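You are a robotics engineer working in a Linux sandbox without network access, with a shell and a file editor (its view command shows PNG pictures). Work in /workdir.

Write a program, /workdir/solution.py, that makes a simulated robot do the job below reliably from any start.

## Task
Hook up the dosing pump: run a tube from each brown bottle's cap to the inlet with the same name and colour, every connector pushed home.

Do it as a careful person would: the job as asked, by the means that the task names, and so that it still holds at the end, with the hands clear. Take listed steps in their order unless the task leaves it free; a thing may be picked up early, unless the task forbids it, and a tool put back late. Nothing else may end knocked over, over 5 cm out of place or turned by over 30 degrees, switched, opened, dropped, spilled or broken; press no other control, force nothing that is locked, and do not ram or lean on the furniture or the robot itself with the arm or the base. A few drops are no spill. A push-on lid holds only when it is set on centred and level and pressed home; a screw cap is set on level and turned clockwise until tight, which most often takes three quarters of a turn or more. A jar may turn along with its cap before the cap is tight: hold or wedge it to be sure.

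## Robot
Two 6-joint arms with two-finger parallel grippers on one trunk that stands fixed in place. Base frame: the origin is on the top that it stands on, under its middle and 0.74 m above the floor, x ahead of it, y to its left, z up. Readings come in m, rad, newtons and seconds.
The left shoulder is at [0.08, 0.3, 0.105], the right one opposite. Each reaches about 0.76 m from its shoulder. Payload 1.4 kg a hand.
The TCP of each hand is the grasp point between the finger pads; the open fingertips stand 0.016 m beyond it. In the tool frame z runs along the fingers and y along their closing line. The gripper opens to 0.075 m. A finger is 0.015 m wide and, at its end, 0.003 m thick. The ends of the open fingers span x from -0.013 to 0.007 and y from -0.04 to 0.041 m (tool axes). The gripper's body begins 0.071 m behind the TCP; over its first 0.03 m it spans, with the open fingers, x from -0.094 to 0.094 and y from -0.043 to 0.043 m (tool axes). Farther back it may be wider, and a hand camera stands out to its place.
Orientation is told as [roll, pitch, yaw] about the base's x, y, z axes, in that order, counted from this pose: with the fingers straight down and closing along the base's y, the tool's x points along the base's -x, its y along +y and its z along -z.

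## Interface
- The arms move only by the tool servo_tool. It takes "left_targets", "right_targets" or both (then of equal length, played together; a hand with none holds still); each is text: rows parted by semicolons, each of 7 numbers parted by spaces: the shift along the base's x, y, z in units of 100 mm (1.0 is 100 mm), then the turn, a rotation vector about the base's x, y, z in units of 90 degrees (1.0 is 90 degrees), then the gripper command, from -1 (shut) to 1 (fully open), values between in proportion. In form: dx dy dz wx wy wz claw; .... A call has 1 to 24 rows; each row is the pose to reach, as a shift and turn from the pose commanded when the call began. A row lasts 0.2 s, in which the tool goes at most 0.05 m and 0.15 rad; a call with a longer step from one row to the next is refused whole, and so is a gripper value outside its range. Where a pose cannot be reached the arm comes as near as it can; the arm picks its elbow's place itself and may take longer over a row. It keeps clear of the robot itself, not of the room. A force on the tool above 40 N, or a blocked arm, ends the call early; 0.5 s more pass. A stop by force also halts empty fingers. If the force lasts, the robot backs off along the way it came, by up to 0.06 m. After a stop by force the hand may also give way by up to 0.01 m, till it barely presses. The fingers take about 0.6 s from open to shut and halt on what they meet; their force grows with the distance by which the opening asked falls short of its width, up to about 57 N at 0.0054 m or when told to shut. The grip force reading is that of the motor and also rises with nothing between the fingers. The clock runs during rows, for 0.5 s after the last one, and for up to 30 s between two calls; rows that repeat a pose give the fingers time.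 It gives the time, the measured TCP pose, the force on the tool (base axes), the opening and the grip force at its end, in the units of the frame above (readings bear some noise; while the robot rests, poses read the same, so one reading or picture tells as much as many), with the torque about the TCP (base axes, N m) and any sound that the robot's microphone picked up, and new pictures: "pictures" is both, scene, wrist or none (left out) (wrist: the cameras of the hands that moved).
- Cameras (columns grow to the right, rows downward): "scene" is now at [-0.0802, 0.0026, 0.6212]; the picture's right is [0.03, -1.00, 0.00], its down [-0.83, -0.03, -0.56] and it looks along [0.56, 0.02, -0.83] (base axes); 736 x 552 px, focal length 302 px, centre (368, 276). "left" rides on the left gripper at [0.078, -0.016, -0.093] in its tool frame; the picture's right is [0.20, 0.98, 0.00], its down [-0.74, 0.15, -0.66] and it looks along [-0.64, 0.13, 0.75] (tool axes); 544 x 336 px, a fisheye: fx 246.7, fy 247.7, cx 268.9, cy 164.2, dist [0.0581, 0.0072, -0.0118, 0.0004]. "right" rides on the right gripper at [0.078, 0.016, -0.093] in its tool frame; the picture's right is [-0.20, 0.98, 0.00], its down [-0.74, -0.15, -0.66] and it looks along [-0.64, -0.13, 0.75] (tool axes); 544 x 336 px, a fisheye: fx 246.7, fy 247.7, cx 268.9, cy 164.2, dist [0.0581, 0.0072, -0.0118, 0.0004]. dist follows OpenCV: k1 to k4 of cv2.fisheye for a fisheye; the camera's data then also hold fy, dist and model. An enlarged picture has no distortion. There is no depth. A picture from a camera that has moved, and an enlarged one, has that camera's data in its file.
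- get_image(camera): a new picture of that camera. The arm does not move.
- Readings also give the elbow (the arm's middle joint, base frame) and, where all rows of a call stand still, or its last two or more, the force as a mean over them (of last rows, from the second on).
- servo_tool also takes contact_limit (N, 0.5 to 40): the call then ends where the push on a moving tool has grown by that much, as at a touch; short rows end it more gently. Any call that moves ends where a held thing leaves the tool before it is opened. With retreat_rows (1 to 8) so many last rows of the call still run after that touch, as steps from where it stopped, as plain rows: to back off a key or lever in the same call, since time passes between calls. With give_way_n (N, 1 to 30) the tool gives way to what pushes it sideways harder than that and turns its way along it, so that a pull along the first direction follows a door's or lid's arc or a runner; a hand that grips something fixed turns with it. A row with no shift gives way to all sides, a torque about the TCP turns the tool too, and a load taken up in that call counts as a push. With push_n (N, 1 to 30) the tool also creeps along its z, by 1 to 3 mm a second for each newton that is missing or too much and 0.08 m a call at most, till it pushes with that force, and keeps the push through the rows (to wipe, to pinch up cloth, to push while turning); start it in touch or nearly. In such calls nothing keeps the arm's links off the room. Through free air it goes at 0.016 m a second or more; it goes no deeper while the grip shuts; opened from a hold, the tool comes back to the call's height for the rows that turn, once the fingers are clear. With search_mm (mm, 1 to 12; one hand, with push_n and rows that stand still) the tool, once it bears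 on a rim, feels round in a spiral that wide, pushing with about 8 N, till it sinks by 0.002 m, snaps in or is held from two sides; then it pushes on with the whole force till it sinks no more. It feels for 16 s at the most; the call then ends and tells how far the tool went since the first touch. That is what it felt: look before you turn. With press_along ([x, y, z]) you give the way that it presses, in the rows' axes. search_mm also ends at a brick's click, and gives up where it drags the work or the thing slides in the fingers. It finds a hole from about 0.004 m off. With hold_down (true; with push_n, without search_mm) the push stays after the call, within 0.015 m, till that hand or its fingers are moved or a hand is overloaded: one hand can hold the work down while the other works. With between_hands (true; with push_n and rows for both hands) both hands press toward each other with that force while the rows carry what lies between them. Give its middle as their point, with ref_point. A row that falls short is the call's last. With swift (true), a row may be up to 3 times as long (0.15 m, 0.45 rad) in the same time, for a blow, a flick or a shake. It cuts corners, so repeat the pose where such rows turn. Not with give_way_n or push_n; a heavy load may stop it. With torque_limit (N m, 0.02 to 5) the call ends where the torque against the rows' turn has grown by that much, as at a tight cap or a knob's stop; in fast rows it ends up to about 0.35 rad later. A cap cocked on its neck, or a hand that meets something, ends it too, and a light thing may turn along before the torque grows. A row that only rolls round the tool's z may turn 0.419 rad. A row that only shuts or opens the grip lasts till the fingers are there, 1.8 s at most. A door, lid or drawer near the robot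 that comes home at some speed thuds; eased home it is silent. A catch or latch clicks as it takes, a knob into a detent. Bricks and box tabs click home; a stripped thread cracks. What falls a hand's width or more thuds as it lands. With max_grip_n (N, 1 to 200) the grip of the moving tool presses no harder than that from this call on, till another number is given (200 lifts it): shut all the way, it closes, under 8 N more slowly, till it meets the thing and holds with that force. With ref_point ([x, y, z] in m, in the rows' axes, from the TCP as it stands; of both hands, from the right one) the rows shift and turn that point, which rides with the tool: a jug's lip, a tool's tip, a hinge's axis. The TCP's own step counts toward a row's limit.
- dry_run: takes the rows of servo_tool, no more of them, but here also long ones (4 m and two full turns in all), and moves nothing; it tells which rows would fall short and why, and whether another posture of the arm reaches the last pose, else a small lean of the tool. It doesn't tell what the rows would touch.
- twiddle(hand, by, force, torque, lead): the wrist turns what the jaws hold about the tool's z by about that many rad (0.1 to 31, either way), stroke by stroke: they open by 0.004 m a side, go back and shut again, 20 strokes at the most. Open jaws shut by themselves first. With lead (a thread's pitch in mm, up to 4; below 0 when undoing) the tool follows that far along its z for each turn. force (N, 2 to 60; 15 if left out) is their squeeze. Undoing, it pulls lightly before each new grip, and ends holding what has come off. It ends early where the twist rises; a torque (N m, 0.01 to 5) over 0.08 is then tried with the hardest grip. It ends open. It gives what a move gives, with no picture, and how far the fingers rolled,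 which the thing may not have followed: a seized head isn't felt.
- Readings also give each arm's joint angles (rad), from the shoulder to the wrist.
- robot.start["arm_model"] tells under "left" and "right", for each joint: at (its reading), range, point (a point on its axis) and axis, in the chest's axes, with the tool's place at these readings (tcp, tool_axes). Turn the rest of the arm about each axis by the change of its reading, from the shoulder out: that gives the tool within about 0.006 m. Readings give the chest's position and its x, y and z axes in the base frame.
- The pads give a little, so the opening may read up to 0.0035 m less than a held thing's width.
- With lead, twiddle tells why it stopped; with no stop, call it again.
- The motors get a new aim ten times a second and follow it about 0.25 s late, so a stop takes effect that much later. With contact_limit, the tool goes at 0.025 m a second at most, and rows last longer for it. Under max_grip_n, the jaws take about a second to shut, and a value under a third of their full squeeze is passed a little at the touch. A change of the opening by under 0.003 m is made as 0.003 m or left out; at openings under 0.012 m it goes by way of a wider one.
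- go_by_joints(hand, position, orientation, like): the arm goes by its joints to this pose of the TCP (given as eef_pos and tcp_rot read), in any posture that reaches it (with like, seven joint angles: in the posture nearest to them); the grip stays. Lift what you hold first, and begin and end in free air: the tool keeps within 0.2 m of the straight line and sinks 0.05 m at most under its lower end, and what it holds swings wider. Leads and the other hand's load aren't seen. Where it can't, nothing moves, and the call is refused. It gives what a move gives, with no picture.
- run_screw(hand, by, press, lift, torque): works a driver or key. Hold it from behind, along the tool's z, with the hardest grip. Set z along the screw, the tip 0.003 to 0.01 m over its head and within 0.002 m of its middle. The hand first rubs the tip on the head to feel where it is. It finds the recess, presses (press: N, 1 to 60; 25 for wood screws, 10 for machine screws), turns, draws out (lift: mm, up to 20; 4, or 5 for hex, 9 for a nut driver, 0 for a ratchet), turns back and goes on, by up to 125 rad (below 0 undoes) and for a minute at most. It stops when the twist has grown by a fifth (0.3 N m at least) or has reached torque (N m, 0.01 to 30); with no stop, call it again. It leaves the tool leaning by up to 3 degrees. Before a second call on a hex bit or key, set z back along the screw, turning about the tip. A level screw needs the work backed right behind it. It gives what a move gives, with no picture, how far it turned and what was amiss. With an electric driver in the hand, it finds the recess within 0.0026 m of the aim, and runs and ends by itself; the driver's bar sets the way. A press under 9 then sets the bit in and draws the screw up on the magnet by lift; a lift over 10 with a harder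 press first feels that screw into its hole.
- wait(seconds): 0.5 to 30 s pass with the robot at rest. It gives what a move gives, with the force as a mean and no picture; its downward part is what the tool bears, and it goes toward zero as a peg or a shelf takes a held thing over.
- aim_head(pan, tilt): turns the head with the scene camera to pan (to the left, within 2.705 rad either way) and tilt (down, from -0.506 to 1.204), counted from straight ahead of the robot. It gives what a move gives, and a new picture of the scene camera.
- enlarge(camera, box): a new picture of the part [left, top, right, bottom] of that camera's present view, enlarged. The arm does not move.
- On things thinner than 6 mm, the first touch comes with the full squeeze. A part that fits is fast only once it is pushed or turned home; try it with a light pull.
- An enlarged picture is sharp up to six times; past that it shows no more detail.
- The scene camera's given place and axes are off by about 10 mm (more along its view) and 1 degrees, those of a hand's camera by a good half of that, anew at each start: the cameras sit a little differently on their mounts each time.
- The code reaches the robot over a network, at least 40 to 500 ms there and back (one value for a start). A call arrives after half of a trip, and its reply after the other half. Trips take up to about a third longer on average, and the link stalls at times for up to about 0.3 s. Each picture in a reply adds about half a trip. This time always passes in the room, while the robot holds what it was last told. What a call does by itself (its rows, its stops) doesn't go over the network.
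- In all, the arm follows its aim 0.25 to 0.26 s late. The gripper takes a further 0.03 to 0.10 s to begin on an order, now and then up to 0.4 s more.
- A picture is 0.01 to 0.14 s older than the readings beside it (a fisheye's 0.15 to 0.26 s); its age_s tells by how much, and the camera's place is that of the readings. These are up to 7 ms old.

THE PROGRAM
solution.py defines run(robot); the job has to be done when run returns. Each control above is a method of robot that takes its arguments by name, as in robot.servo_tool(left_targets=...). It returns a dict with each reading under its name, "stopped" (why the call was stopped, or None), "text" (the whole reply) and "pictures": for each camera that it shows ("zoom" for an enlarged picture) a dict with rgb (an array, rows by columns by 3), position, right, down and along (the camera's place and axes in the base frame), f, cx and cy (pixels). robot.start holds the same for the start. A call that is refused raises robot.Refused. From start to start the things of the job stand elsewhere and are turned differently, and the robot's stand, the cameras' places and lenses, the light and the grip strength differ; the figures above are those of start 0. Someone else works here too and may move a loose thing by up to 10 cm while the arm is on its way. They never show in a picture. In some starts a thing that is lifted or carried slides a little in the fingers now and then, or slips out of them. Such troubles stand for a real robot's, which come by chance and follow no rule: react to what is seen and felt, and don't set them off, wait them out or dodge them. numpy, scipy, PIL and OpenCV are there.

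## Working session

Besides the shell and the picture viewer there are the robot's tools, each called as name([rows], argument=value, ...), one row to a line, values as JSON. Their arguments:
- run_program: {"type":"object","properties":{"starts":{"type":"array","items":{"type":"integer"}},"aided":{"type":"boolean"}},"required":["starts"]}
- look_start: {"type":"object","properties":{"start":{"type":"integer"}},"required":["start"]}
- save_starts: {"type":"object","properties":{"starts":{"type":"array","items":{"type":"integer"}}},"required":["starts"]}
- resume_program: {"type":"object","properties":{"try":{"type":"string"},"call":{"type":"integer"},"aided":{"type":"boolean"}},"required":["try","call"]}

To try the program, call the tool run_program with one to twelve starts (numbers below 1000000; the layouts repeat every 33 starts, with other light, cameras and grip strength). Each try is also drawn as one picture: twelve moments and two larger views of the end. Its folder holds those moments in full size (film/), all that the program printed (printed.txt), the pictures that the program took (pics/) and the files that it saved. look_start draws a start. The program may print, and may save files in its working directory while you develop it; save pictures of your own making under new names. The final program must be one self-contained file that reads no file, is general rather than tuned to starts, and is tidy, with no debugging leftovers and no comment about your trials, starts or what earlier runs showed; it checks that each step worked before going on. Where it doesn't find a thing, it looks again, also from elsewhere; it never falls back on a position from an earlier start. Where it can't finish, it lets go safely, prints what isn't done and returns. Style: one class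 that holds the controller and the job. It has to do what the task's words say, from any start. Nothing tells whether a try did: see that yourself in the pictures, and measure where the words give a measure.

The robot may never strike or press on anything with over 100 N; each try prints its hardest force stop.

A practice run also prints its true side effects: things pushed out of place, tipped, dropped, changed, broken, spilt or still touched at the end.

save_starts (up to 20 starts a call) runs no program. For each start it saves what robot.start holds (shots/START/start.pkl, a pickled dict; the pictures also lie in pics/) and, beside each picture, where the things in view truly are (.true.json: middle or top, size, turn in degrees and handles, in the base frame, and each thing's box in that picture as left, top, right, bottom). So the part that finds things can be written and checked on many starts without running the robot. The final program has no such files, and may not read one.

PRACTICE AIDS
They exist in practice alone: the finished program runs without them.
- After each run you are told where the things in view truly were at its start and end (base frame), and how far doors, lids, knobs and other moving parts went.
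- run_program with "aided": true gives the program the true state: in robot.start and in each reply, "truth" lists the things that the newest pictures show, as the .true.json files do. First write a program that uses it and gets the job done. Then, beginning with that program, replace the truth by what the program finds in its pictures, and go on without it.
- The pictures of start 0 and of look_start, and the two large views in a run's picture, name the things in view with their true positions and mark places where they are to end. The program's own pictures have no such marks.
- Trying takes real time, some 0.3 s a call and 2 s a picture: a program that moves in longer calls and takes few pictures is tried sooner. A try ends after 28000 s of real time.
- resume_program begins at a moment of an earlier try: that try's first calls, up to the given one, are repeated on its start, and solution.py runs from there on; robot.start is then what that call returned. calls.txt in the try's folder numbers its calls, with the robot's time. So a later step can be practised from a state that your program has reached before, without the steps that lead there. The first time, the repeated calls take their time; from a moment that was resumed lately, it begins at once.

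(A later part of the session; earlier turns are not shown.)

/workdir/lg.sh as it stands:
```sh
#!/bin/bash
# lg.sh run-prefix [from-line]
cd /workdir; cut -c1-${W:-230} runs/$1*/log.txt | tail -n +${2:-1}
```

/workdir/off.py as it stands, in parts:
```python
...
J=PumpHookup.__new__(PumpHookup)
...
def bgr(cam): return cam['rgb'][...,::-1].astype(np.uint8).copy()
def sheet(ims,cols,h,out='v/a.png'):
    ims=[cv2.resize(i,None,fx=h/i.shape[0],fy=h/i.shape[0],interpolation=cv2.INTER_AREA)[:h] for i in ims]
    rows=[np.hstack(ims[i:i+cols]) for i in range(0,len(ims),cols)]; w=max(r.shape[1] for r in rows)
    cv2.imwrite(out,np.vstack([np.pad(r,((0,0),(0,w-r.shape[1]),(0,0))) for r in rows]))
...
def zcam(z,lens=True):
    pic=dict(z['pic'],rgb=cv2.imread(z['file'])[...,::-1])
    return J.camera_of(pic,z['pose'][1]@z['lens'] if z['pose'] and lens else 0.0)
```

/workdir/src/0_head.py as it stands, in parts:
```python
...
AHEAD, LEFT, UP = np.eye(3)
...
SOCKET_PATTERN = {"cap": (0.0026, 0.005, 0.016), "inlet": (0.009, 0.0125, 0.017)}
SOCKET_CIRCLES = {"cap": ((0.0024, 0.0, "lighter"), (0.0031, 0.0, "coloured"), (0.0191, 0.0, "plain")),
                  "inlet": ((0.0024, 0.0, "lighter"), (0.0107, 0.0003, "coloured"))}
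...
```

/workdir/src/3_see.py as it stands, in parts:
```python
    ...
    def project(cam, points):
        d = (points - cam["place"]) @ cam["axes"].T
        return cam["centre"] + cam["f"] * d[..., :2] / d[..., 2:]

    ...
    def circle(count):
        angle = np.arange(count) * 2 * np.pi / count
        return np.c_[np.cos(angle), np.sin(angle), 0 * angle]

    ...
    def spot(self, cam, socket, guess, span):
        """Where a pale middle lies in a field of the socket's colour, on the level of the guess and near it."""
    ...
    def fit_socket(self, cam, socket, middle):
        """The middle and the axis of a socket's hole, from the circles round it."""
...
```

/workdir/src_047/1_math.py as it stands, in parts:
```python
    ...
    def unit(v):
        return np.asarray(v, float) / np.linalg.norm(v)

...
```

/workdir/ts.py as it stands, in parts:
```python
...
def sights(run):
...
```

```bash
cd /workdir && cat > ts3.py <<'E'
from ts import *
run,kind=sys.argv[1:3]; ims=[]
for z,socks,s,g,old in sights(run):
    if s['kind']!=kind: continue
    J.sockets=socks; cam=zcam(z)
    span=0.055 if cam['f']<1150 else 0.028
    p=J.spot(cam,s,g,span); r=None if p is None else J.fit_socket(cam,s,p)
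    if r is None: continue
    print(z['n'],'d%.0f'%(np.linalg.norm(g-cam['place'])*1e3),(r[0]*1e3).round(1),np.degrees(r[1][:2]).round(1),'old',old and ((old[0]*1e3).round(1).tolist(),old[1].tolist()))
    im=bgr(cam); c,n=r; u=J.unit(np.cross(n,AHEAD)); sp=J.circle(48)[:,:2]@np.array([u,np.cross(n,u)])
    for rad,sunk,_ in SOCKET_CIRCLES[kind]:
        for P in J.project(cam,c-sunk*n+rad*sp): cv2.circle(im,(int(P[0]*16),int(P[1]*16)),16,(0,0,255),-1,cv2.LINE_AA,4)
    ims.append(im)
sheet([ims[int(i)] for i in sys.argv[3].split(',')],3,500)
E
python3 ts3.py 047_start1 cap 4,6,11,12,16,22
```

```text
11 d154 [177.9 296.1 105.1] [0.1 1.6] old ([178.3, 296.9, 103.6], [0.0, -2.2])
12 d148 [175.  217.6 106.8] [ 2.7 -2.3] old ([173.8, 217.9, 111.5], [2.5, 6.7])
26 d146 [ 167.7 -118.7  112.9] [ 7.6 -0.5] old ([167.3, -119.0, 114.6], [8.0, -1.7])
27 d156 [ 170.8 -196.9  109. ] [ 6.3 -3.6] old ([170.4, -196.1, 111.0], [5.7, 0.4])
199 d176 [ 168.  -125.6  101.9] [7.5 1.1] old ([166.7, -125.3, 103.5], [6.3, 2.1])
202 d154 [ 169.8 -123.7  103.7] [ 7.3 -0.6] old ([168.5, -123.5, 105.3], [6.2, 1.4])
205 d141 [ 170.6 -123.   103.6] [7.5 0.1] old ([169.2, -122.7, 105.4], [6.3, 1.1])
208 d136 [ 170.1 -122.6  104.3] [ 6.8 -1.4] old ([169.4, -122.5, 105.2], [6.1, 1.0])
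214 d146 [ 169.4 -123.   104. ] [ 6.8 -1.3] old ([168.1, -122.8, 105.4], [6.3, 1.3])
381 d180 [178.9 213.7 106. ] [ 1.  -0.8] old ([177.4, 214.0, 108.1], [0.7, -0.2])
383 d158 [177.7 214.1 107.1] [ 1.5 -0.7] old ([176.1, 214.5, 109.0], [0.3, 0.1])
385 d144 [178.1 214.2 105.8] [ 1.5 -0.6] old ([177.0, 214.4, 107.1], [0.1, -0.2])
388 d139 [177.1 213.6 106.1] [1.2 0.4] old ([175.9, 213.9, 107.5], [0.2, -0.1])
394 d150 [177.2 214.1 106.7] [0.7 0.7] old ([175.5, 214.4, 108.5], [0.2, -0.2])
606 d176 [ 165.6 -199.8  103.6] [ 7.5 -1.2] old ([163.3, -199.8, 106.7], [5.5, 0.6])
609 d157 [ 167.1 -198.1  104.6] [ 7.1 -2.3] old ([166.1, -198.1, 105.9], [6.0, -0.1])
613 d144 [ 169.6 -197.2  103.9] [ 7.1 -0.7] old ([167.5, -197.2, 106.7], [6.1, -0.4])
616 d136 [ 169.1 -197.3  105.1] [ 6.7 -2.9] old ([168.4, -197.3, 106.0], [6.0, -0.4])
620 d147 [ 167.6 -197.1  105.3] [ 6.6 -3. ] old ([166.4, -197.2, 106.8], [6.1, -0.4])
835 d178 [177.2 299.  106.9] [ 2.1 -1.9] old ([177.1, 299.0, 107.0], [0.8, -1.7])
838 d161 [176.2 297.7 106.9] [ 1.6 -1.1] old ([174.7, 297.5, 108.7], [0.8, -1.5])
840 d148 [176.3 297.6 106.5] [ 1.5 -1. ] old ([175.1, 297.3, 108.0], [0.6, -1.4])
843 d141 [175.5 297.3 107.1] [0.5 0.7] old ([175.3, 297.3, 107.4], [0.6, -1.3])
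851 d151 [175.2 297.  107.5] [ 0.8 -3.1] old ([174.5, 296.9, 108.3], [0.3, -1.3])
```

View /workdir/v/a.png

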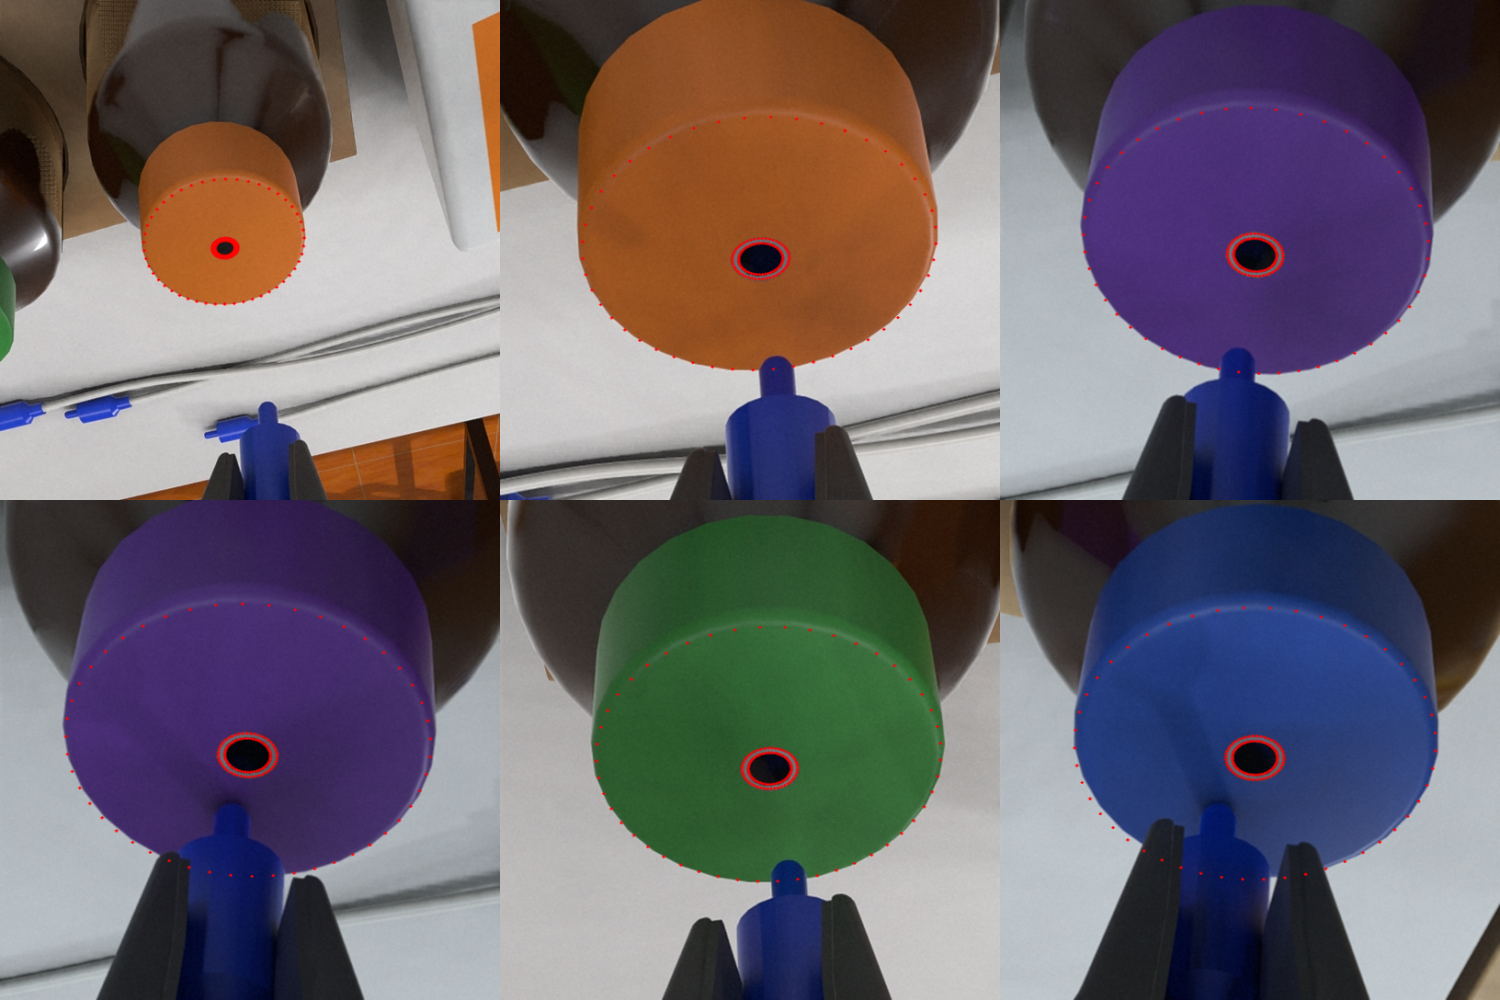

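```bash
cd /workdir && python3 - <<'E'
import re
s=open('src/0_head.py').read()
s=s.replace('''SOCKET_CIRCLES = {"cap": ((0.0024, 0.0, "lighter"), (0.0031, 0.0, "coloured"), (0.0191, 0.0, "plain")),''','''SOCKET_CIRCLES = {"cap": ((0.0024, 0.0, "lighter"), (0.0031, 0.0, "coloured")),''')
open('src/0_head.py','w').write(s)
E
python3 ts3.py 047_start1 cap 4,6,11,12,16,22; python3 ts3.py 047_start1 inlet 1,4,6,11,12,16
```

```text
11 d154 [178.  296.3 104.8] [-0.  -2.3] old ([178.3, 296.9, 103.6], [0.0, -2.2])
12 d148 [175.3 217.5 105.5] [ 4.  -0.9] old ([173.8, 217.9, 111.5], [2.5, 6.7])
26 d146 [ 167.6 -118.7  113.3] [ 7.8 -3. ] old ([167.3, -119.0, 114.6], [8.0, -1.7])
27 d156 [ 170.6 -196.6  109.7] [6.3 0.9] old ([170.4, -196.1, 111.0], [5.7, 0.4])
199 d176 [ 167.3 -125.5  102.8] [5.8 2. ] old ([166.7, -125.3, 103.5], [6.3, 2.1])
202 d154 [ 168.9 -123.6  104.8] [6.2 1.2] old ([168.5, -123.5, 105.3], [6.2, 1.4])
205 d141 [ 169.4 -122.8  105. ] [6.1 1. ] old ([169.2, -122.7, 105.4], [6.3, 1.1])
208 d136 [ 169.5 -122.5  105. ] [6. 1.] old ([169.4, -122.5, 105.2], [6.1, 1.0])
214 d146 [ 168.7 -122.9  104.8] [6.1 1.2] old ([168.1, -122.8, 105.4], [6.3, 1.3])
381 d180 [179.1 213.7 105.8] [0.3 0.2] old ([177.4, 214.0, 108.1], [0.7, -0.2])
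383 d158 [177.2 214.2 107.6] [ 0.4 -0. ] old ([176.1, 214.5, 109.0], [0.3, 0.1])
385 d144 [177.8 214.2 106.1] [ 0.5 -0.2] old ([177.0, 214.4, 107.1], [0.1, -0.2])
388 d139 [176.9 213.6 106.4] [ 0.3 -0.1] old ([175.9, 213.9, 107.5], [0.2, -0.1])
394 d150 [176.6 214.2 107.4] [ 0.4 -0.2] old ([175.5, 214.4, 108.5], [0.2, -0.2])
606 d176 [ 164.4 -199.8  105.2] [6.  0.4] old ([163.3, -199.8, 106.7], [5.5, 0.6])
609 d157 [ 166.2 -198.1  105.7] [ 5.9 -0.2] old ([166.1, -198.1, 105.9], [6.0, -0.1])
613 d144 [ 167.5 -197.2  106.7] [ 6.2 -0.6] old ([167.5, -197.2, 106.7], [6.1, -0.4])
616 d136 [ 168.3 -197.3  106. ] [ 6.  -0.5] old ([168.4, -197.3, 106.0], [6.0, -0.4])
620 d147 [ 166.8 -197.2  106.3] [ 5.9 -0.6] old ([166.4, -197.2, 106.8], [6.1, -0.4])
835 d178 [175.9 298.8 108.3] [ 0.7 -1.6] old ([177.1, 299.0, 107.0], [0.8, -1.7])
838 d161 [174.5 297.4 109. ] [ 0.5 -1.5] old ([174.7, 297.5, 108.7], [0.8, -1.5])
840 d148 [174.6 297.3 108.6] [ 0.4 -1.5] old ([175.1, 297.3, 108.0], [0.6, -1.4])
843 d141 [174.6 297.1 108.2] [ 0.4 -1.4] old ([175.3, 297.3, 107.4], [0.6, -1.3])
851 d151 [174.2 296.8 108.7] [ 0.6 -1.4] old ([174.5, 296.9, 108.3], [0.3, -1.3])
136 d180 [170.4 -30.1  85.3] [-0.9  0.6] old ([167.7, -30.9, 89.4], [-3.5, 0.7])
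138 d155 [170.  -30.6  83.6] [-0.6  0.4] old ([170.5, -30.5, 83.1], [-0.5, -0.1])
141 d142 [171.9 -29.7  83.5] [-0.5  0.6] old ([171.8, -29.7, 83.6], [0.4, 0.5])
144 d139 [171.7 -29.5  82.9] [-0.6  0.7] old ([171.9, -29.5, 82.9], [0.4, 0.6])
152 d147 [170.4 -30.2  83.6] [-0.6  0.6] old ([169.9, -30.5, 84.2], [0.6, 0.4])
174 d148 [171.9 -29.9  83.9] [-0.6  0.7] old ([171.7, -30.2, 84.3], [0.5, 0.5])
344 d178 [160.8  10.8  79. ] [4.7 2.5] old ([157.6, 11.9, 83.2], [3.9, 2.3])
346 d155 [164.2  11.7  78. ] [5.  2.4] old ([164.9, 11.4, 77.4], [5.5, 3.1])
350 d141 [165.3  13.1  79.6] [5.1 1.9] old ([165.7, 12.9, 79.2], [6.2, 2.5])
353 d137 [165.7  13.6  79.4] [5.1 1.9] old ([166.4, 13.3, 78.7], [6.0, 2.6])
357 d147 [163.7  13.4  79.3] [5.2 1.9] old ([163.8, 13.3, 79.2], [6.2, 2.5])
500 d181 [156.8  70.1  85.7] [-0.7  0.7] old ([155.3, 70.0, 88.1], [-3.1, 0.8])
502 d156 [156.3  69.2  84.8] [-0.7  0.6] old ([157.3, 69.2, 83.7], [0.4, 0.8])
510 d144 [157.2  69.7  83.4] [-0.7  0.7] old ([158.0, 69.8, 82.5], [1.0, 0.7])
513 d139 [157.5  70.1  83.1] [-0.7  0.6] old ([158.6, 70.3, 81.9], [0.6, 0.7])
517 d149 [156.3  69.4  83.7] [-0.7  0.7] old ([157.2, 69.6, 82.7], [0.8, 0.8])
541 d148 [157.   69.6  83.5] [-0.8  0.6] old ([157.7, 69.7, 82.8], [0.9, 0.6])
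562 d148 [156.7  69.4  83.5] [-0.7  0.7] old ([157.6, 69.5, 82.5], [0.5, 0.8])
581 d149 [157.5  69.5  83.6] [-0.7  0.7] old ([158.3, 69.6, 82.8], [0.7, 0.7])
740 d181 [148.9 108.2  80.6] [4.4 2.6] old ([143.8, 108.3, 86.8], [3.0, 2.7])
743 d154 [152.2 109.6  79.8] [4.8 2.5] old ([152.6, 109.6, 79.3], [4.8, 2.7])
751 d144 [152.1 110.6  81.4] [4.8 2. ] old ([152.2, 110.6, 81.3], [5.7, 2.3])
754 d134 [153.1 111.   80.8] [4.9 2.1] old ([153.6, 111.0, 80.3], [5.5, 2.1])
758 d145 [151.5 110.9  81.1] [4.9 2. ] old ([151.2, 110.9, 81.4], [5.7, 2.2])
```

```bash
cd /workdir && python3 sm.py 047 1400; W=150 ./lg.sh 047_start1/ 2>/dev/null | head -0; cut -c1-150 runs/047_start1/log.txt | sed -n 1,120p | grep -v sight
```

```text
047_start0 t=1219 Pr lay Pl Sl 17° Sr 23° [l inlet az180 17° push OK]144 [r cap az170 23° push OK]181 Pl lay lay Pr Sr 28° Sr STOP(the held thing lef)@262 "the right hand has lost its connector"@262 Pr NOSHARE@286 "the hands do not hold the same tube"@286 PUTr@286 lay Pr Sr 17° Sl 1° [r inlet az160 17° push OK]383 [l cap az180 1° push OK]417 Pl Pr Sl 10° Sr 23° Sr 16° [l inlet az180 10° push OK]533 [r cap az180 19° push OK]571 Pl "the connector is not where it was seen"@579 MISS@579 Pl "the connector is not where it was seen"@584 MISS@584 Pr "the connector is not where it was seen"@589 MISS@589 Pr Pl Sr 31° Sr 24° Sl 0° [r inlet az180 24° BLIND@688 [r inlet az190 INSPECT?@695 BLIND@696 [r inlet az190 INSPECT?@703 BLIND@704 [r inlet az190 INSPECT?@711 BLIND@712 [r inlet az190 INSPECT?@719 BLIND@720 [r inlet az190 INSPECT?@727 BLIND@728 [r inlet az190 INSPECT?@735 BLIND@736 [r inlet az190 INSPECT?@743 BLIND@744 [r inlet az190 INSPECT?@751 BLIND@752 [r inlet az190 INSPECT?@759 BLIND@760 [r inlet az190 INSPECT?@767 BLIND@768 [r inlet az190 INSPECT?@775 BLIND@776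 [r inlet az190 INSPECT?@783 BLIND@784 [r inlet az190 INSPECT?@791 BLIND@792 [r inlet az190 INSPECT?@799 BLIND@800 [r inlet az190 INSPECT?@807 BLIND@808 [r inlet az190 INSPECT?@815 BLIND@816 "giving up: a tube could not be hooked up"@818 PUTl@818 short@820 PUTr@823 "not done: 1 of the four tubes are not hooked up"@830

047_start1 t=1146 Pr STOP(the held thing lef)@52 "the right hand has lost its connector"@52 Pr lay Pl Sl 17° Sr 20° [l inlet az200 17° push push OK]188 [r cap az180 20° push OK]228 Pl lay lay Pr Sr 27° Sr 22° Sl 12° [r inlet az170 22° push OK]371 [l cap az160 12° push OK]410 Pl Pr Sl 12° Sr 21° Sr 16° [l inlet az180 12° push F@551 push push push OK]596 [r cap az190 16° push OK]636 Pr Pl Sr 25° Sr 21° Sl 9° STOP(the held thing lef)@735 [r inlet az190 21° push OK]766 "the left hand has lost its connector"@769 Pl~ Sl 17° Sl 11° [l cap az180 11° push OK]860 "all tubes are hooked up"@864

047_start12 t=545 Pr lay Pl "the left hand did not get hold of one barrel"@80 MISS@83 lay Pl Sl 23° Sr 16° [l inlet az200 24° BLIND@148 [l inlet az200 24° BLIND@166 [l inlet az200 24° BLIND@177 [l inlet az200 23° BLIND@188 [l inlet az200 23° BLIND@202 [l inlet az200 23° BLIND@216 [l inlet az200 23° BLIND@230 [l inlet az200 23° BLIND@244 [l inlet az200 24° BLIND@255 [l inlet az200 23° BLIND@266 [l inlet az200 24° BLIND@277 [l inlet az200 23° BLIND@291 [l inlet az200 23° BLIND@305 [l inlet az200 23° BLIND@319 [l inlet az200 23° BLIND@334 [l inlet az200 24° BLIND@350 [l inlet az200 24° BLIND@368 [l inlet az200 24° BLIND@387 [l inlet az200 23° BLIND@404 "giving up: a tube could not be hooked up"@406 PUTl@406 F@408 PUTr@412 "not done: 4 of the four tubes are not hooked up"@419

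047_start4 t=1208 BLIND@12 BLIND@29 Pr Pl Sl STOP(the held thing lef)@79 "the left hand has lost its connector"@81 Pl NOSHARE@102 "the hands do not hold the same tube"@102 PUTl@102 lay Pl STOP(the held thing lef)@134 NOSHARE@136 "the hands do not hold the same tube"@136 PUTl@136 "the left hand has lost its connector"@136 lay Pl Sl STOP(the held thing lef)@170 "the left hand has lost its connector"@172 lay Pl Sl 12° Sr 20° [l inlet az180 13° push OK]265 [r cap az170 20° push OK]302 Pr Pl Sr 77° Sr 36° Sr STOP(the held thing lef)@387 "the right hand has lost its connector"@387 F@390 STOP(the held thing lef)@391 "the left hand has lost its connector"@391 Pr heard:thud@395 lay Pl Sr 28° Sr 23° Sl 2° [r inlet az170 23° push OK]515 [l cap az170 3° push OK]556 Pr Pl Sl 14° Sr 7° [l inlet az180 14° push OK]654 F@659 [r cap az210 7° push OK]694 "giving up: no free tube is within reach"@700 "not done: 1 of the four tubes are not hooked up"@700

047_start5 t=1712 Pl lay lay lay lay lay lay PUTl@101 Pr Pl Sl 45° Sl 37° Sl 24° Sr 9° [l inlet az200 28° Sl INSPECT?@240 PUTl@240 short@242 Pl Sl 7° [l inlet az180 7° push push push push FAIL]@396 [l inlet az180 7° push BLIND@441 FAIL]@441 [l inlet az180 7° push push OK]500 [r cap az180 10° push OK]532 Pr Pl NOSHARE@573 "the hands do not hold the same tube"@573 PUTl@573 lay Pl Sr 20° Sl 24° Sl 18° [r inlet az160 20° push OK]693 [l cap az210 18° push OK]729 Pl lay Pr "the connector is not where it was seen"@758 MISS@758 lay Pr "the connector is not where it was seen"@771 MISS@771 lay lay Pr "the right hand did not get hold of one barrel"@803 MISS@806 PUTl@806 Pl lay lay lay lay Pr Sl 15° Sr 20° [l inlet az220 INSPECT?@918 push OK]952 [r cap az150 21° push OK]988 Pr lay Pl "the connector is not where it was seen"@1019 MISS@1019 lay Pl "the left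 hand did not get hold of one barrel"@1045 MISS@1048 lay lay Pl "the connector is not where it was seen"@1067 MISS@1067 PUTr@1067

047_start7 t=1339 Pl Pr Sl 22° Sr 7° [l inlet az190 22° push OK]127 [r cap az180 8° push push OK]191 Pr Pl Sr 15° Sl 10° [r inlet az160 15° push OK]301 [l cap az160 10° push push OK]360 Pl lay lay lay lay lay lay PUTl@427 Pl Pr Sl 21° Sr STOP(the held thing lef)@496 "the right hand has lost its connector"@496 Pr Sr STOP(the held thing lef)@524 "the right hand has lost its connector"@524 lay lay Pr "the connector is not where it was seen"@547 MISS@547 lay lay lay PUTl@573 Pl lay lay Pr Sl 24° Sr 18° "the left hand has lost its connector"@652 STOP(the held thing lef)@653 heard:thud,@653 "the right hand has lost its connector"@654 Pr Pl heard:thud,@672 Sl 34° Sl 27° Sl 21° Sr 13° [l inlet az210 21° BLIND@777 [l inlet az210 21° BLIND@795 [l inlet az210 21° BLIND@812 [l inlet az210 21° BLIND@828 "giving up: a tube could not be hooked up"@830 PUTl@830 PUTr@836 "not done: 2 of the four tubes are not hooked up"@843

   6     4 survey *(249.9 214.6)92/1.0 *(303.6 242.5)103/0.9 *(370.8 305.4)77/0.9 *(398.2 306.9)86/0.9 *(288.4 -270.3)-84/1.0 *(301.6 -172.9)-96/1.0 *
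  19    26 lane left (219.0 273.4 -0.2) bias (0.1 17.2 -0.2) lens (-0.8 2.7 3.7)
  34    51 lane right (211.8 -173.6 3.7) bias (-3.9 5.0 3.7) lens (-3.6 2.7 2.8)
  36    56 pairs [('(173.0 -123.2 104.0)', '(173.2 -34.1 78.0)', 26), ('(175.6 201.3 104.0)', '(166.6 14.6 78.0)', -93), ('(172.4 -201.9 104.0)', '(15
  36    56 --- step 0
  38    56 survey (249.9 214.6)92/1.0 (304.0 242.2)104/0.8 (370.9 305.4)77/0.9 (398.2 306.9)86/0.9 (288.4 -270.3)-84/1.0 (301.6 -172.9)-96/1.0 (337.4 
  38    56 pick right (288.4 -270.3 5.9) True score 0.0240 open 0.020 roll 0.00
  49    72   closing; apex off (2.1 1.1 -0.2) z -6.3 F [-0.5  0.1  0.5]
  51    74   -> True w 0.0103
  51    74 --- step 1
  52    76 STOP stopped in row 6 (right hand): the held thing left the tool; the commanded pose is now the measured one
  52    76 SAY the right hand has lost its connector
  52    76 --- step 2
  55    81 survey *(251.1 190.0)96/1.0 (304.0 242.2)104/0.8 (370.8 305.3)77/0.9 (398.1 306.9)86/0.9 (301.6 -172.9)-96/1.0 *(325.2 -290.1)-82/1.0 (337.
  55    81 pick right (301.6 -172.9 5.9) True score 0.0240 open 0.020 roll 0.00
  71   102   closing; apex off (1.5 0.6 -0.2) z -2.0 F [-0.5 -0.2 -1.2]
  73   104   -> True w 0.0105
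  73   104 --- step 3
  75   106 survey *(260.1 183.3)128/1.0 (303.2 242.5)100/1.0 *(360.3 255.6)77/0.9 (398.2 306.8)86/0.9 (325.2 -290.1)-82/1.0 (337.4 -239.5)-89/1.0 (385
  75   106 lay_out right
  81   126 survey *(291.6 121.9)79/1.0 *(290.2 196.0)112/1.0 (301.4 243.1)98/0.9 (398.2 306.8)86/0.9 (325.2 -290.1)-82/1.0 (337.4 -239.5)-89/1.0 (385.
  83   127 survey (290.2 196.0)112/1.0 *(293.6 110.4)90/1.0 (301.4 243.1)98/0.9 (398.2 306.8)86/0.9 (325.2 -290.1)-82/1.0 (337.4 -239.5)-89/1.0 (385.3
  83   127 pick left (293.6 110.4 5.9) True score 0.0228 open 0.023 roll 0.00
  94   142   closing; apex off (-1.4 -0.2 -1.7) z 2.5 F [-0.5  1.4  0.5]
  96   145   -> True w 0.0105
  99   152   span 0.486 [-0.3  0.  -0.6] [-0.4  0.1 -0.3]
 100   153 share True
 100   153 --- step 4
 100   153 swing left 0.21
 104   162     corner (9.8 0.7 15.7) F [-0.1  0.6  0.6] w 0.0105
 105   164     corner (9.8 0.6 15.7) F [-1.6  0.5  0.2] w 0.0111
 106   166     corner (6.5 -0.3 19.7) F [ 2.4 -0.7  0.4] w 0.0113
 107   168     corner (-4.4 0.6 21.6) F [5.  0.  1.7] w 0.0113
 108   169     corner (-4.9 0.9 20.5) F [ 5.8 -0.1  0.8] w 0.0113
 109   171     corner (-5.1 0.8 19.2) F [4.3 0.5 0.6] w 0.0113
 110   172     corner (-4.3 1.5 19.1) F [1.1 0.9 0.4] w 0.0105
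 113   175   inspect left True ('(-2.2 0.6 15.3)', 17.3, 0.6, 0.87) w 0.0105
 113   175 --- step 5
 113   175 swing right 0.22
 121   188     corner (12.7 -0.1 16.8) F [-0.9 -0.4 -0.7] w 0.0103
 122   190     corner (12.6 0.0 16.8) F [-0.7 -1.3 -0.8] w 0.0111
 123   192     corner (9.1 -1.0 18.6) F [3.5 0.9 1.2] w 0.0111
 124   193     corner (-0.1 -3.1 20.7) F [5.1 0.1 0.6] w 0.0113
 125   195     corner (-0.7 -2.9 21.7) F [ 4.  -0.4  1.2] w 0.0113
 126   196     corner (-0.1 -1.8 21.6) F [ 4.5 -0.3  1.8] w 0.0113
 127   198     corner (0.7 -1.4 21.4) F [ 1.6 -0.5  3.5] w 0.0105
 130   201   inspect right True ('(-1.4 0.8 15.6)', 20.1, -0.4, 0.85) w 0.0105
 130   201 --- step 6
 132   206 plug left inlet (173.2 -34.1 78.0) az 200
 135   210   inspect left True ('(-2.0 1.0 14.8)', 17.3, 0.8, 0.86) w 0.0105
 141   214     tip-hole (5.9 1.7 6.9) true (181.0 -23.0 103.0) yaw -46.0 tilt 1
 143   217     bear_down True from (-1.6 -1.0 16.9) to (-3.4 -0.3 9.6) F [-0.4 -0.1  0.6]
 144   217   aligned; tip moved (-0.3 0.1 0.4) tip-hole (4.4 2.4 -0.0) q [-1.28  0.28  1.52  1.34  0.31 -1.62] true (179.0 -22.0 96.0) yaw -46.0 tilt 
 152   224     tip-hole (1.8 0.2 3.3) true (176.0 -25.0 101.0) yaw -46.0 tilt 2
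 163   235     on hole (1.0 -0.6 -2.2) F [ 0.  -0.4  0.4]
 164   236     press 6 tip (-1.0 -0.6 -0.8) F [1.  0.6 6.3] rot [-0.4 -0.  -0.1]
 165   237     press 11 tip (-0.2 0.9 -1.2) F [-0.3  0.  11.7] rot [ 0.5  0.1 -0.1]
 166   239     press 15 tip (-0.6 0.6 -1.5) F [-0.4 -1.7 16.3] rot [ 0.5  0.2 -0.1]
 167   240     press 18 tip (-1.6 -0.8 -1.7) F [-1.4  0.5 18. ] rot [-0.2  0.2 -0.1]
 168   241     press 10 tip (-2.5 -1.3 -0.8) F [ 0.3 -0.8 10.3] rot [-0.5  0.2 -0.1]
 169   243     press 2 tip (-2.4 -10.5 1.6) F [-0.6  1.2 -1.4] rot [-2.2  0.4  0.3]
 170   245     press 1 tip (-6.7 -6.8 0.2) F [0.2 0.6 0.5] rot [-0.2  1.1 -0.2]
 174   248     tip-hole (-1.8 -0.8 5.5) true (173.0 -26.0 103.0) yaw -46.0 tilt 3
 183   256     on hole (0.4 -0.5 -0.2) F [ 0.5 -0.6 -0.1]
 184   258     press 6 tip (0.2 1.1 -4.6) F [-1.6  0.4  4.6] rot [0.6 0.  0.2]
 185   259     press 11 tip (-2.7 1.1 -7.7) F [ 0.4  0.  11.4] rot [ 0.8  0.6 -0.2]
 186   261    TXT heard: snap
 186   261     press 15 tip (-2.9 0.9 -12.7) F [ 0.9 -1.  14. ] rot [ 0.4  0.5 -0.1]
 187   262     press 6 tip (-0.7 0.2 -11.3) F [0.5 1.  4.8] rot [-0.1  0.1  0.2]
 188   264     press 1 tip (-0.2 1.0 -10.9) F [ 0.3 -0.5  2.1] rot [ 0.  -0.1  0.3]
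 188   264   insert True
 191   268 --- step 7
 194   276 plug right cap (173.0 -123.2 104.0) az 180
 198   280   inspect right True ('(-0.9 1.3 14.7)', 20.8, -1.3, 0.82) w 0.0105
 205   285     tip-hole (8.4 -0.6 7.1) true (186.0 -116.0 129.0) yaw -69.0 tilt 2
 207   288     bear_down True from (0.4 -0.6 17.1) to (0.6 0.1 10.2) F [0.6 0.  1.6]
 208   288   aligned; tip moved (-0.3 -0.1 0.5) tip-hole (9.4 -0.1 -1.0) q [ 0.99 -0.27  1.99  1.27 -0.22  0.97] true (186.0 -116.0 122.0) yaw -69.0 t
 214   293     tip-hole (0.5 -0.0 5.8) true (176.0 -116.0 129.0) yaw -70.0 tilt 3
 223   302     on hole (-0.7 -0.1 0.0) F [0.3 0.3 0.2]
 224   303     press 6 tip (0.8 -0.1 -2.9) F [ 0.2 -0.2  4.4] rot [-0.4  0.  -0.2]
 225   305     press 11 tip (1.6 -1.0 -5.2) F [-1.2  0.7  9.2] rot [-0.6 -0.1 -0.2]
 226   306    TXT heard: snap
 226   306     press 15 tip (-0.2 -0.6 -10.3) F [-0.4  0.5 13.1] rot [-0.8  0.3 -0.1]
 227   307     press 5 tip (-0.7 0.1 -9.9) F [1.1 0.6 4. ] rot [-0.4  0.5 -0.1]
 228   309     press 1 tip (-0.4 1.0 -9.8) F [-0.8 -0.7  2.7] rot [ 0.4  0.3 -0.2]
 228   309   insert True
 231   313 --- step 8
 234   317 survey (290.2 196.1)111/1.0 (301.5 243.0)98/1.0 (398.2 306.9)86/0.9 (326.1 -283.8)-87/1.0 (337.3 -239.7)-91/1.0 *(383.6 -167.9)-73/0.6
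 234   317 pick left (290.2 196.1 5.9) True score 0.0240 open 0.020 roll 0.00
 248   335   closing; apex off (2.0 -0.9 0.3) z 3.2 F [-0.5  0.8 -0.7]
 250   338   -> True w 0.0103
 250   338 --- step 9
 252   340 survey (383.4 -167.7)-73/0.6 (301.5 243.0)98/1.0 (398.2 306.9)86/0.9
 252   340 lay_out left
 258   359 survey *(308.8 -31.0)-35/0.8 *(337.8 -225.8)-94/1.0 (301.5 243.0)98/1.0 (398.2 306.9)86/0.9
 260   360 survey (304.4 -31.9)-80/0.8 (337.8 -225.8)-94/1.0 (301.5 243.0)98/1.0 (398.2 306.9)86/0.9
 260   360 lay_out left
 266   379 survey *(333.8 -40.5)-69/1.0 (337.9 -225.8)-93/1.0 (301.5 243.0)98/1.0 (398.2 306.9)86/0.9
 266   379 pick right (333.8 -40.5 6.0) True score 0.0240 open 0.020 roll 0.00
 280   397   closing; apex off (-0.4 -1.4 -0.5) z -1.6 F [-0.4 -0.8 -0.5]
 282   400   -> True w 0.0105
 285   406   span 0.487 [ 0.2 -0.3 -0.6] [-0.3  0.1  0.4]
 286   407 share True
 286   407 --- step 10
 286   407 swing right 0.21
```

View /workdir/runs/047_start1/film.png

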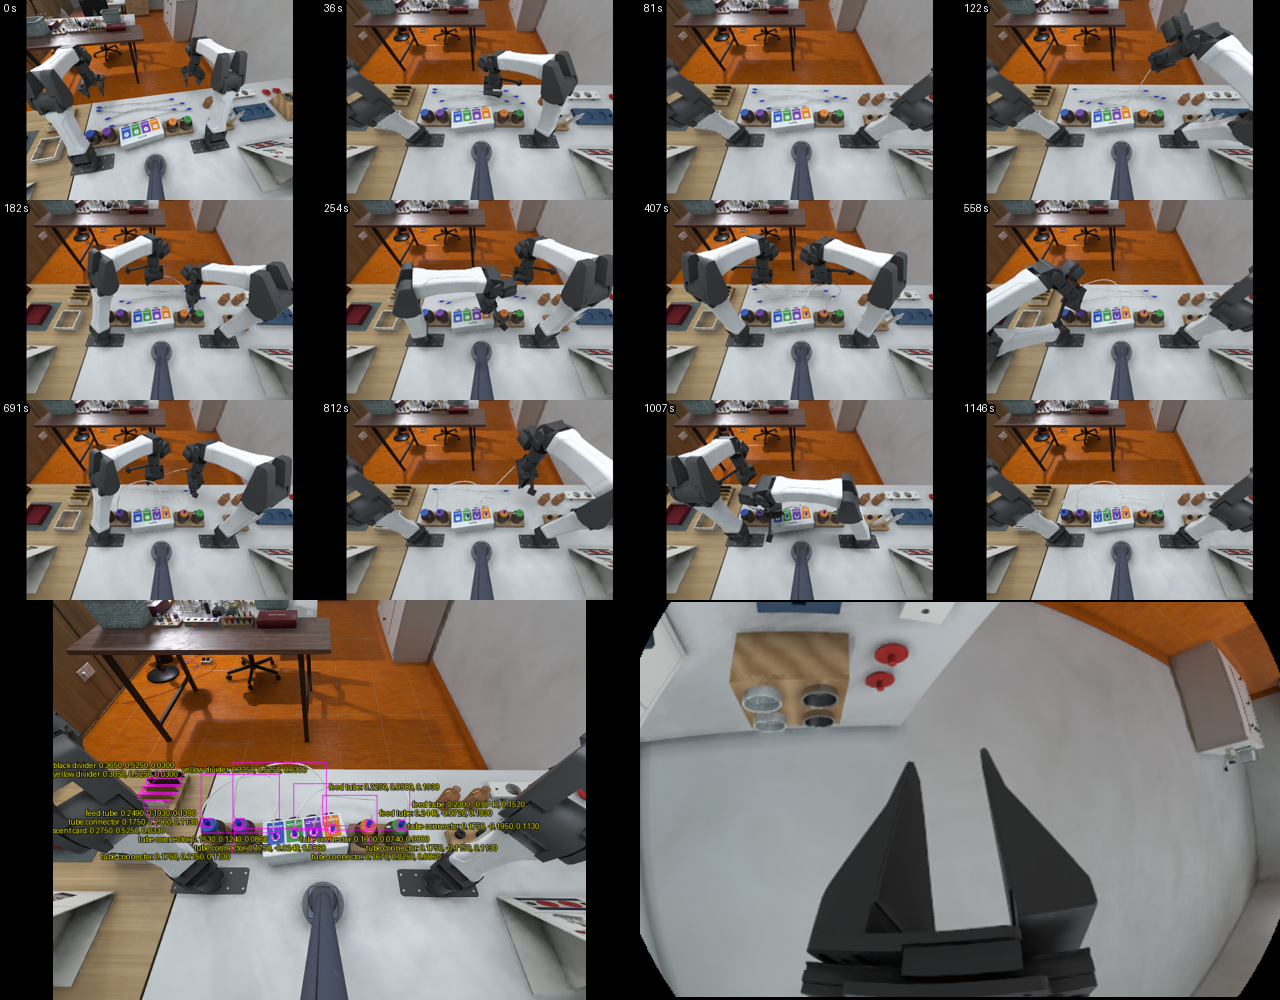

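```bash
cd /workdir && for r in 047_start4 047_start7 047_start0 047_start5; do echo == $r; grep -E "swing|corner|inspect|lost|closing|  -> " runs/$r/log.txt | cut -c1-110 | awk '/closing/{c=$0} /  -> /{w=$NF} /swing/{if(line)print line; line=$1" "$4" "$5" |"} /corner/{gsub(/[()\[\]]/," "); line=line" "$4","$6"/"$8} /inspect/{if(line){line=line" => "$6" "$8" "$9; print line; line=""}} /lost/{if(line){print line" LOST"; line=""}}'; done
```

```text
== 047_start4
74 left 0.21 | -3.9,15.4/1.6 -3.6,15.4/0.6 -6.8,16.3/2.9 LOST
166 left 0.21 | -5.5,15.6/2.1 -4.9,15.4/0.5 -6.9,16.0/3.8 LOST
200 left 0.21 | 7.9,19.1/0. 8.2,19.4/-0.5 5.9,18.9/2. -7.1,20.6/3.4 -7.8,20.2/4.2 -8.0,20.2/4.8 -6.9,20.1/2.4 => ('(-0.4 15.6)', 12.8,
217 right 0.21 | 6.8,15.3/-0.4 7.0,15.7/0.1 3.6,20.8/2.6 -6.1,22.2/4.9 -6.7,20.6/5.1 -7.1,19.0/4.7 -6.3,18.6/1. => ('(-3.5 15.0)', 20.0,
343 right 0.21 | 5.0,14.6/-0.5 4.9,14.4/-1.3 3.1,17.8/2. 2.4,19.6/4.8 1.2,20.3/3.5 -0.9,21.7/4.4 -0.1,21.5/2.9 => ('(-4.6 15.9)', 77.5,
357 right 0.36 | 1.4,14.0/-1.2 1.3,14.0/-0.2 -1.3,18.6/3.2 -6.3,20.9/6. -6.7,20.4/5.2 -7.1,20.4/3.9 -7.5,20.6/2.8 -6.2,19.8/1.8 => ('(-8.8 15.2)', 36.8,
372 right 0.51 | -3.8,17.6/-1.2 -3.5,18.0/0.8 -5.7,17.9/3.3 -6.4,18.2/6.1 -6.7,18.0/5.6 -7.1,18.0/3.6 -7.2,20.6/3.6 -7.7,21.9/3.3 LOST
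434 right 0.21 | 8.4,19.9/-0.1 8.1,20.0/0.4 6.0,17.8/2.6 4.8,18.0/5.6 -2.0,21.1/3.2 -6.6,21.9/3.3 -5.9,20.5/2.5 => ('(-6.0 14.4)', 28.9,
451 right 0.36 | -4.0,18.3/-0.5 -4.0,18.1/-0.3 -5.6,18.2/3. -6.4,18.4/5.4 -6.7,17.9/3.6 -7.0,18.1/4.5 -7.4,19.9/3.7 -6.5,19.8/1. => ('(-6.1 14.5)', 23.0,
468 left 0.29 | 9.6,15.6/-0.2 9.6,15.3/0.4 6.9,18.4/3.7 -6.9,22.5/4.5 -7.6,21.1/4.4 -8.2,20.4/4.8 -7.4,20.4/1.3 => ('(0.1 15.2)', 2.7,
598 left 0.21 | 7.1,15.5/-0.6 7.4,15.7/-1. 4.8,17.8/2.7 -7.1,22.8/4.7 -7.8,21.4/4.5 -7.9,20.3/5.3 -6.9,20.1/3.2 => ('(-1.2 15.9)', 14.4,
612 right 0.27 | 10.7,14.9/-0.8 11.1,14.9/0.8 7.8,18.6/3.7 -6.0,23.1/4. -6.6,21.1/4.4 -7.1,20.3/5.2 -6.1,20.1/2.6 => ('(-1.3 16.2)', 7.6,
== 047_start7
72 left 0.21 | 9.4,15.4/-0.8 9.5,15.5/-1.4 6.5,18.3/2. -4.5,21.8/5.5 -5.3,21.0/4.4 -5.8,20.0/4.5 -4.8,19.4/1.8 => ('(-4.8 14.3)', 22.5,
85 right 0.21 | 13.7,14.0/-1.3 13.4,14.3/-2.1 9.9,18.9/1.8 -4.1,23.4/4.2 -4.6,21.9/4.6 -4.7,21.4/5.2 -4.1,21.0/3.1 => ('(0.0 15.9)', 7.6,
232 right 0.21 | 11.8,18.6/-0.4 11.9,18.8/0.3 9.6,19.1/1.5 -3.6,22.2/4. -4.6,19.5/3.3 -4.8,19.3/4.8 -3.7,18.6/1.3 => ('(-2.2 15.6)', 15.4,
248 left 0.36 | 9.2,15.7/-1.1 9.4,15.3/-1.3 6.4,17.9/2.8 -4.9,21.7/4.8 -5.4,21.1/4.6 -6.1,20.1/4.6 -6.5,19.0/4.3 -5.8,19.0/1.4 => ('(-4.0 15.5)', 10.1,
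468 left 0.21 | 7.8,18.7/-1.2 7.6,18.7/-0.5 5.2,18.4/2.2 -4.7,20.7/4.2 -5.3,20.0/4.2 -5.8,19.1/3.9 -4.9,19.0/1.7 => ('(-4.3 14.5)', 21.4,
484 right 0.29 | 14.4,16.2/-0.6 14.5,16.4/0.3 11.4,19.6/2.5 4.3,21.7/4.1 0.6,20.9/0.2 LOST
516 right 0.29 | 9.7,13.7/-1.6 10.0,13.6/-0.1 5.5,20.6/1.5 0.4,21.1/0.1 LOST
626 left 0.21 | 8.7,15.3/-0.1 8.5,15.6/-1.3 2.8,21.2/2.3 -5.0,21.7/6.9 -5.3,20.5/5.1 -5.8,19.8/6.2 -5.0,19.5/2.5 => ('(-4.8 16.9)', 24.1,
639 right 0.29 | 10.4,15.6/-0.9 10.8,15.5/0.7 -0.9,20.6/0.5 -4.4,21.4/6.9 -4.8,21.2/4.2 -4.8,22.1/3.9 -4.1,21.7/2.2 => ('(-3.3 16.8)', 18.0,
688 left 0.21 | 8.7,17.8/-0.7 8.9,17.7/0.5 6.8,18.3/2.6 -4.8,21.0/4.2 -5.2,20.4/5.3 -5.7,19.1/5.3 -4.8,17.8/1.3 => ('(-7.4 14.2)', 34.0,
708 left 0.36 | -3.2,14.3/-0.6 -3.0,13.8/-0.9 -4.2,19.6/2.3 -5.0,20.0/5.4 -5.6,18.8/5.3 -5.9,20.1/4.4 -6.4,20.7/3.2 -5.7,20.7/1.7 => ('(-8.1 14.2)', 27.3,
722 left 0.49 | -2.6,18.8/0.9 -2.8,19.5/0.4 -4.3,18.0/4.8 -5.3,18.4/5.9 -5.6,17.4/5.6 -6.2,16.2/5.4 -6.7,17.9/5.3 -7.4,19.2/4.7 -6.9,19.3/1.9 => ('(-8.8 14.3)', 21.2,
740 right 0.29 | 11.5,17.1/0.1 11.4,17.1/-1. 8.6,19.2/2.1 -4.2,22.4/4.3 -4.6,20.8/4.5 -4.8,21.0/5.5 -3.9,20.8/2.7 => ('(-2.5 15.8)', 13.0,
== 047_start0
79 left 0.21 | 15.5,18.8/-1.2 15.5,18.6/-0.5 13.8,18.1/2.3 12.7,18.5/4.6 11.8,17.8/4.7 -4.0,27.4/2.6 -3.4,18.0/3.2 => ('(-3.6 14.6)', 17.2,
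95 right 0.21 | 9.9,18.9/-1.2 10.2,19.0/-1.1 7.2,17.9/2.3 -4.3,19.2/5.6 -4.9,19.3/5.3 -5.3,19.4/4.4 -4.3,19.0/1.8 => ('(-3.7 15.8)', 23.1,
235 right 0.21 | 7.3,16.4/-0.4 7.0,16.2/-0.7 1.9,19.7/0.9 -4.6,21.0/5.2 -5.0,20.7/4.4 -5.5,21.1/3.8 -4.5,20.7/1.6 => ('(-3.8 16.6)', 28.2,
249 right 0.35 | 32.9,19.8/-0.2 32.8,19.5/-0.8 12.5,20.3/0.5 -4.3,18.8/5.4 -4.6,20.0/1.5 -5.2,21.4/2.4 LOST
318 right 0.21 | 10.5,14.1/-1.3 10.9,13.9/-0.1 7.2,20.0/2.5 -4.3,23.2/4.6 -5.0,22.2/5. -5.5,21.7/4.9 -4.9,21.5/3.5 => ('(-1.3 16.7)', 17.9,
332 left 0.38 | 11.8,15.5/-1.7 11.8,15.1/-0.2 7.9,18.9/2.7 -3.2,21.8/5.4 -3.9,19.9/4.7 -4.4,18.9/3.5 -4.9,18.7/3.5 -4.5,18.6/1.8 => ('(-0.8 15.3)', 1.1,
455 left 0.21 | 11.9,15.8/0. 11.9,15.7/0.8 8.3,19.5/2.2 -3.2,22.0/4.3 -4.0,20.6/4.3 -4.4,19.3/4. -3.3,19.1/1.4 => ('(0.1 15.1)', 10.5,
468 right 0.32 | 8.0,19.9/-0.8 7.4,20.0/-0.2 5.8,18.7/2.7 -0.8,20.0/3. -4.9,20.8/4.1 -5.6,19.9/3.3 -5.8,19.7/4.2 -5.0,19.0/1.3 => ('(-5.5 15.1)', 23.7,
489 right 0.47 | -1.5,17.6/-0.2 -2.1,17.6/-0.4 -3.8,18.3/2.4 -4.5,18.6/4.5 -5.4,18.6/3.9 -5.8,19.0/3.3 -6.2,21.1/4.8 -5.5,21.0/0.4 => ('(-6.2 14.9)', 16.3,
625 right 0.21 | 8.5,21.4/-1.1 9.0,21.3/0.3 6.3,17.7/3.2 3.6,18.6/4.7 -4.7,20.2/3.4 -5.4,20.1/3.3 -4.6,19.5/2. => ('(-5.6 15.0)', 31.2,
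644 right 0.36 | -1.6,17.3/-1. -1.4,17.2/0.9 -3.8,18.1/3.2 -4.7,18.2/5.2 -5.2,18.5/4.5 -5.5,19.6/4.2 -5.9,21.0/3.3 -5.2,20.8/1.8 => ('(-6.3 15.0)', 24.1,
664 left 0.44 | 11.4,16.9/-1.3 11.3,17.2/1.3 9.4,18.6/1.8 -3.0,21.5/4.4 -4.1,20.0/4.4 -4.7,18.3/4.4 -5.6,18.5/4.1 -5.1,18.6/1.8 => ('(-2.4 15.1)', 0.3,
== 047_start5
144 left 0.21 | 10.0,17.9/-0.1 10.1,18.8/0.2 8.4,18.7/1.9 5.3,19.5/4.9 -2.1,20.9/3.8 -2.3,20.4/4.7 -1.9,19.8/1.3 => ('(-8.5 15.6)', 45.3,
163 left 0.36 | 0.1,14.2/-1.5 -0.1,14.2/0.2 -1.3,16.4/3.5 -2.0,17.1/5.4 -2.1,21.6/5.4 -2.7,21.7/5. -2.8,22.3/3.5 -2.3,21.6/1.3 => ('(-8.6 14.7)', 37.4,
178 left 0.51 | 0.3,19.9/-1. 0.4,19.8/0.4 -1.3,19.4/1.9 -2.1,19.1/4.8 -2.3,18.4/3.4 -2.7,17.9/3.6 -2.9,17.8/2.8 -3.6,20.1/3.4 -3.1,20.0/1.3 => ('(-8.0 14.6)', 24.1,
198 right 0.21 | 12.3,18.9/-1.5 12.8,19.1/-0.9 10.4,19.6/2.2 -3.5,22.4/5.1 -3.9,20.5/4. -4.0,20.8/4.4 -2.9,20.5/1.7 => ('(-0.5 15.8)', 9.9,
222 left 0.21 | 0.4,19.8/-0.9 0.5,19.8/-0.1 -1.4,18.8/2.3 -2.0,19.2/6.9 -2.1,18.2/4.8 -2.3,17.8/4.4 -1.6,18.6/0.6 => False 0.0102 
265 left 0.21 | 13.8,18.9/-0.2 14.1,19.2/0.2 12.4,19.2/1.9 -0.6,22.0/4.4 -1.9,20.3/4.6 -2.7,19.6/5.1 -1.3,19.7/2.3 => ('(1.0 14.6)', 7.7,
606 right 0.21 | 10.0,17.9/-1.1 10.5,18.5/1.3 8.3,19.3/1.6 -3.5,21.1/4.6 -3.9,20.7/4. -3.8,19.7/4.3 -2.9,18.3/0.8 => ('(-3.4 15.9)', 20.3,
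622 left 0.24 | 7.0,17.3/0.6 6.9,18.3/-0.2 3.4,19.3/2.6 -1.8,20.6/5.9 -2.2,19.5/4. -2.5,18.8/4.1 -1.8,18.4/0.4 => ('(-4.1 15.5)', 24.9,
638 left 0.36 | 0.5,19.1/-0.9 0.4,19.2/-1.3 -1.5,18.7/3.1 -2.1,18.7/4.9 -2.3,18.1/3.7 -2.8,17.7/5. -3.1,18.7/3.5 -2.3,19.4/1.5 => ('(-4.3 15.6)', 18.5,
881 left 0.21 | 12.3,17.6/-1.5 12.4,18.0/0.1 10.4,18.6/2. -1.5,20.9/3.6 -2.4,20.3/4.1 -2.6,19.7/3.4 -1.6,19.0/0.4 => ('(-0.2 15.7)', 15.2,
897 right 0.25 | 9.2,17.3/-0.9 9.0,18.1/-0.8 6.5,19.1/0.6 -3.4,20.9/3.7 -3.7,20.6/4.7 -3.6,21.0/4.6 -3.0,20.9/2.4 => ('(-3.7 16.5)', 20.9,
```

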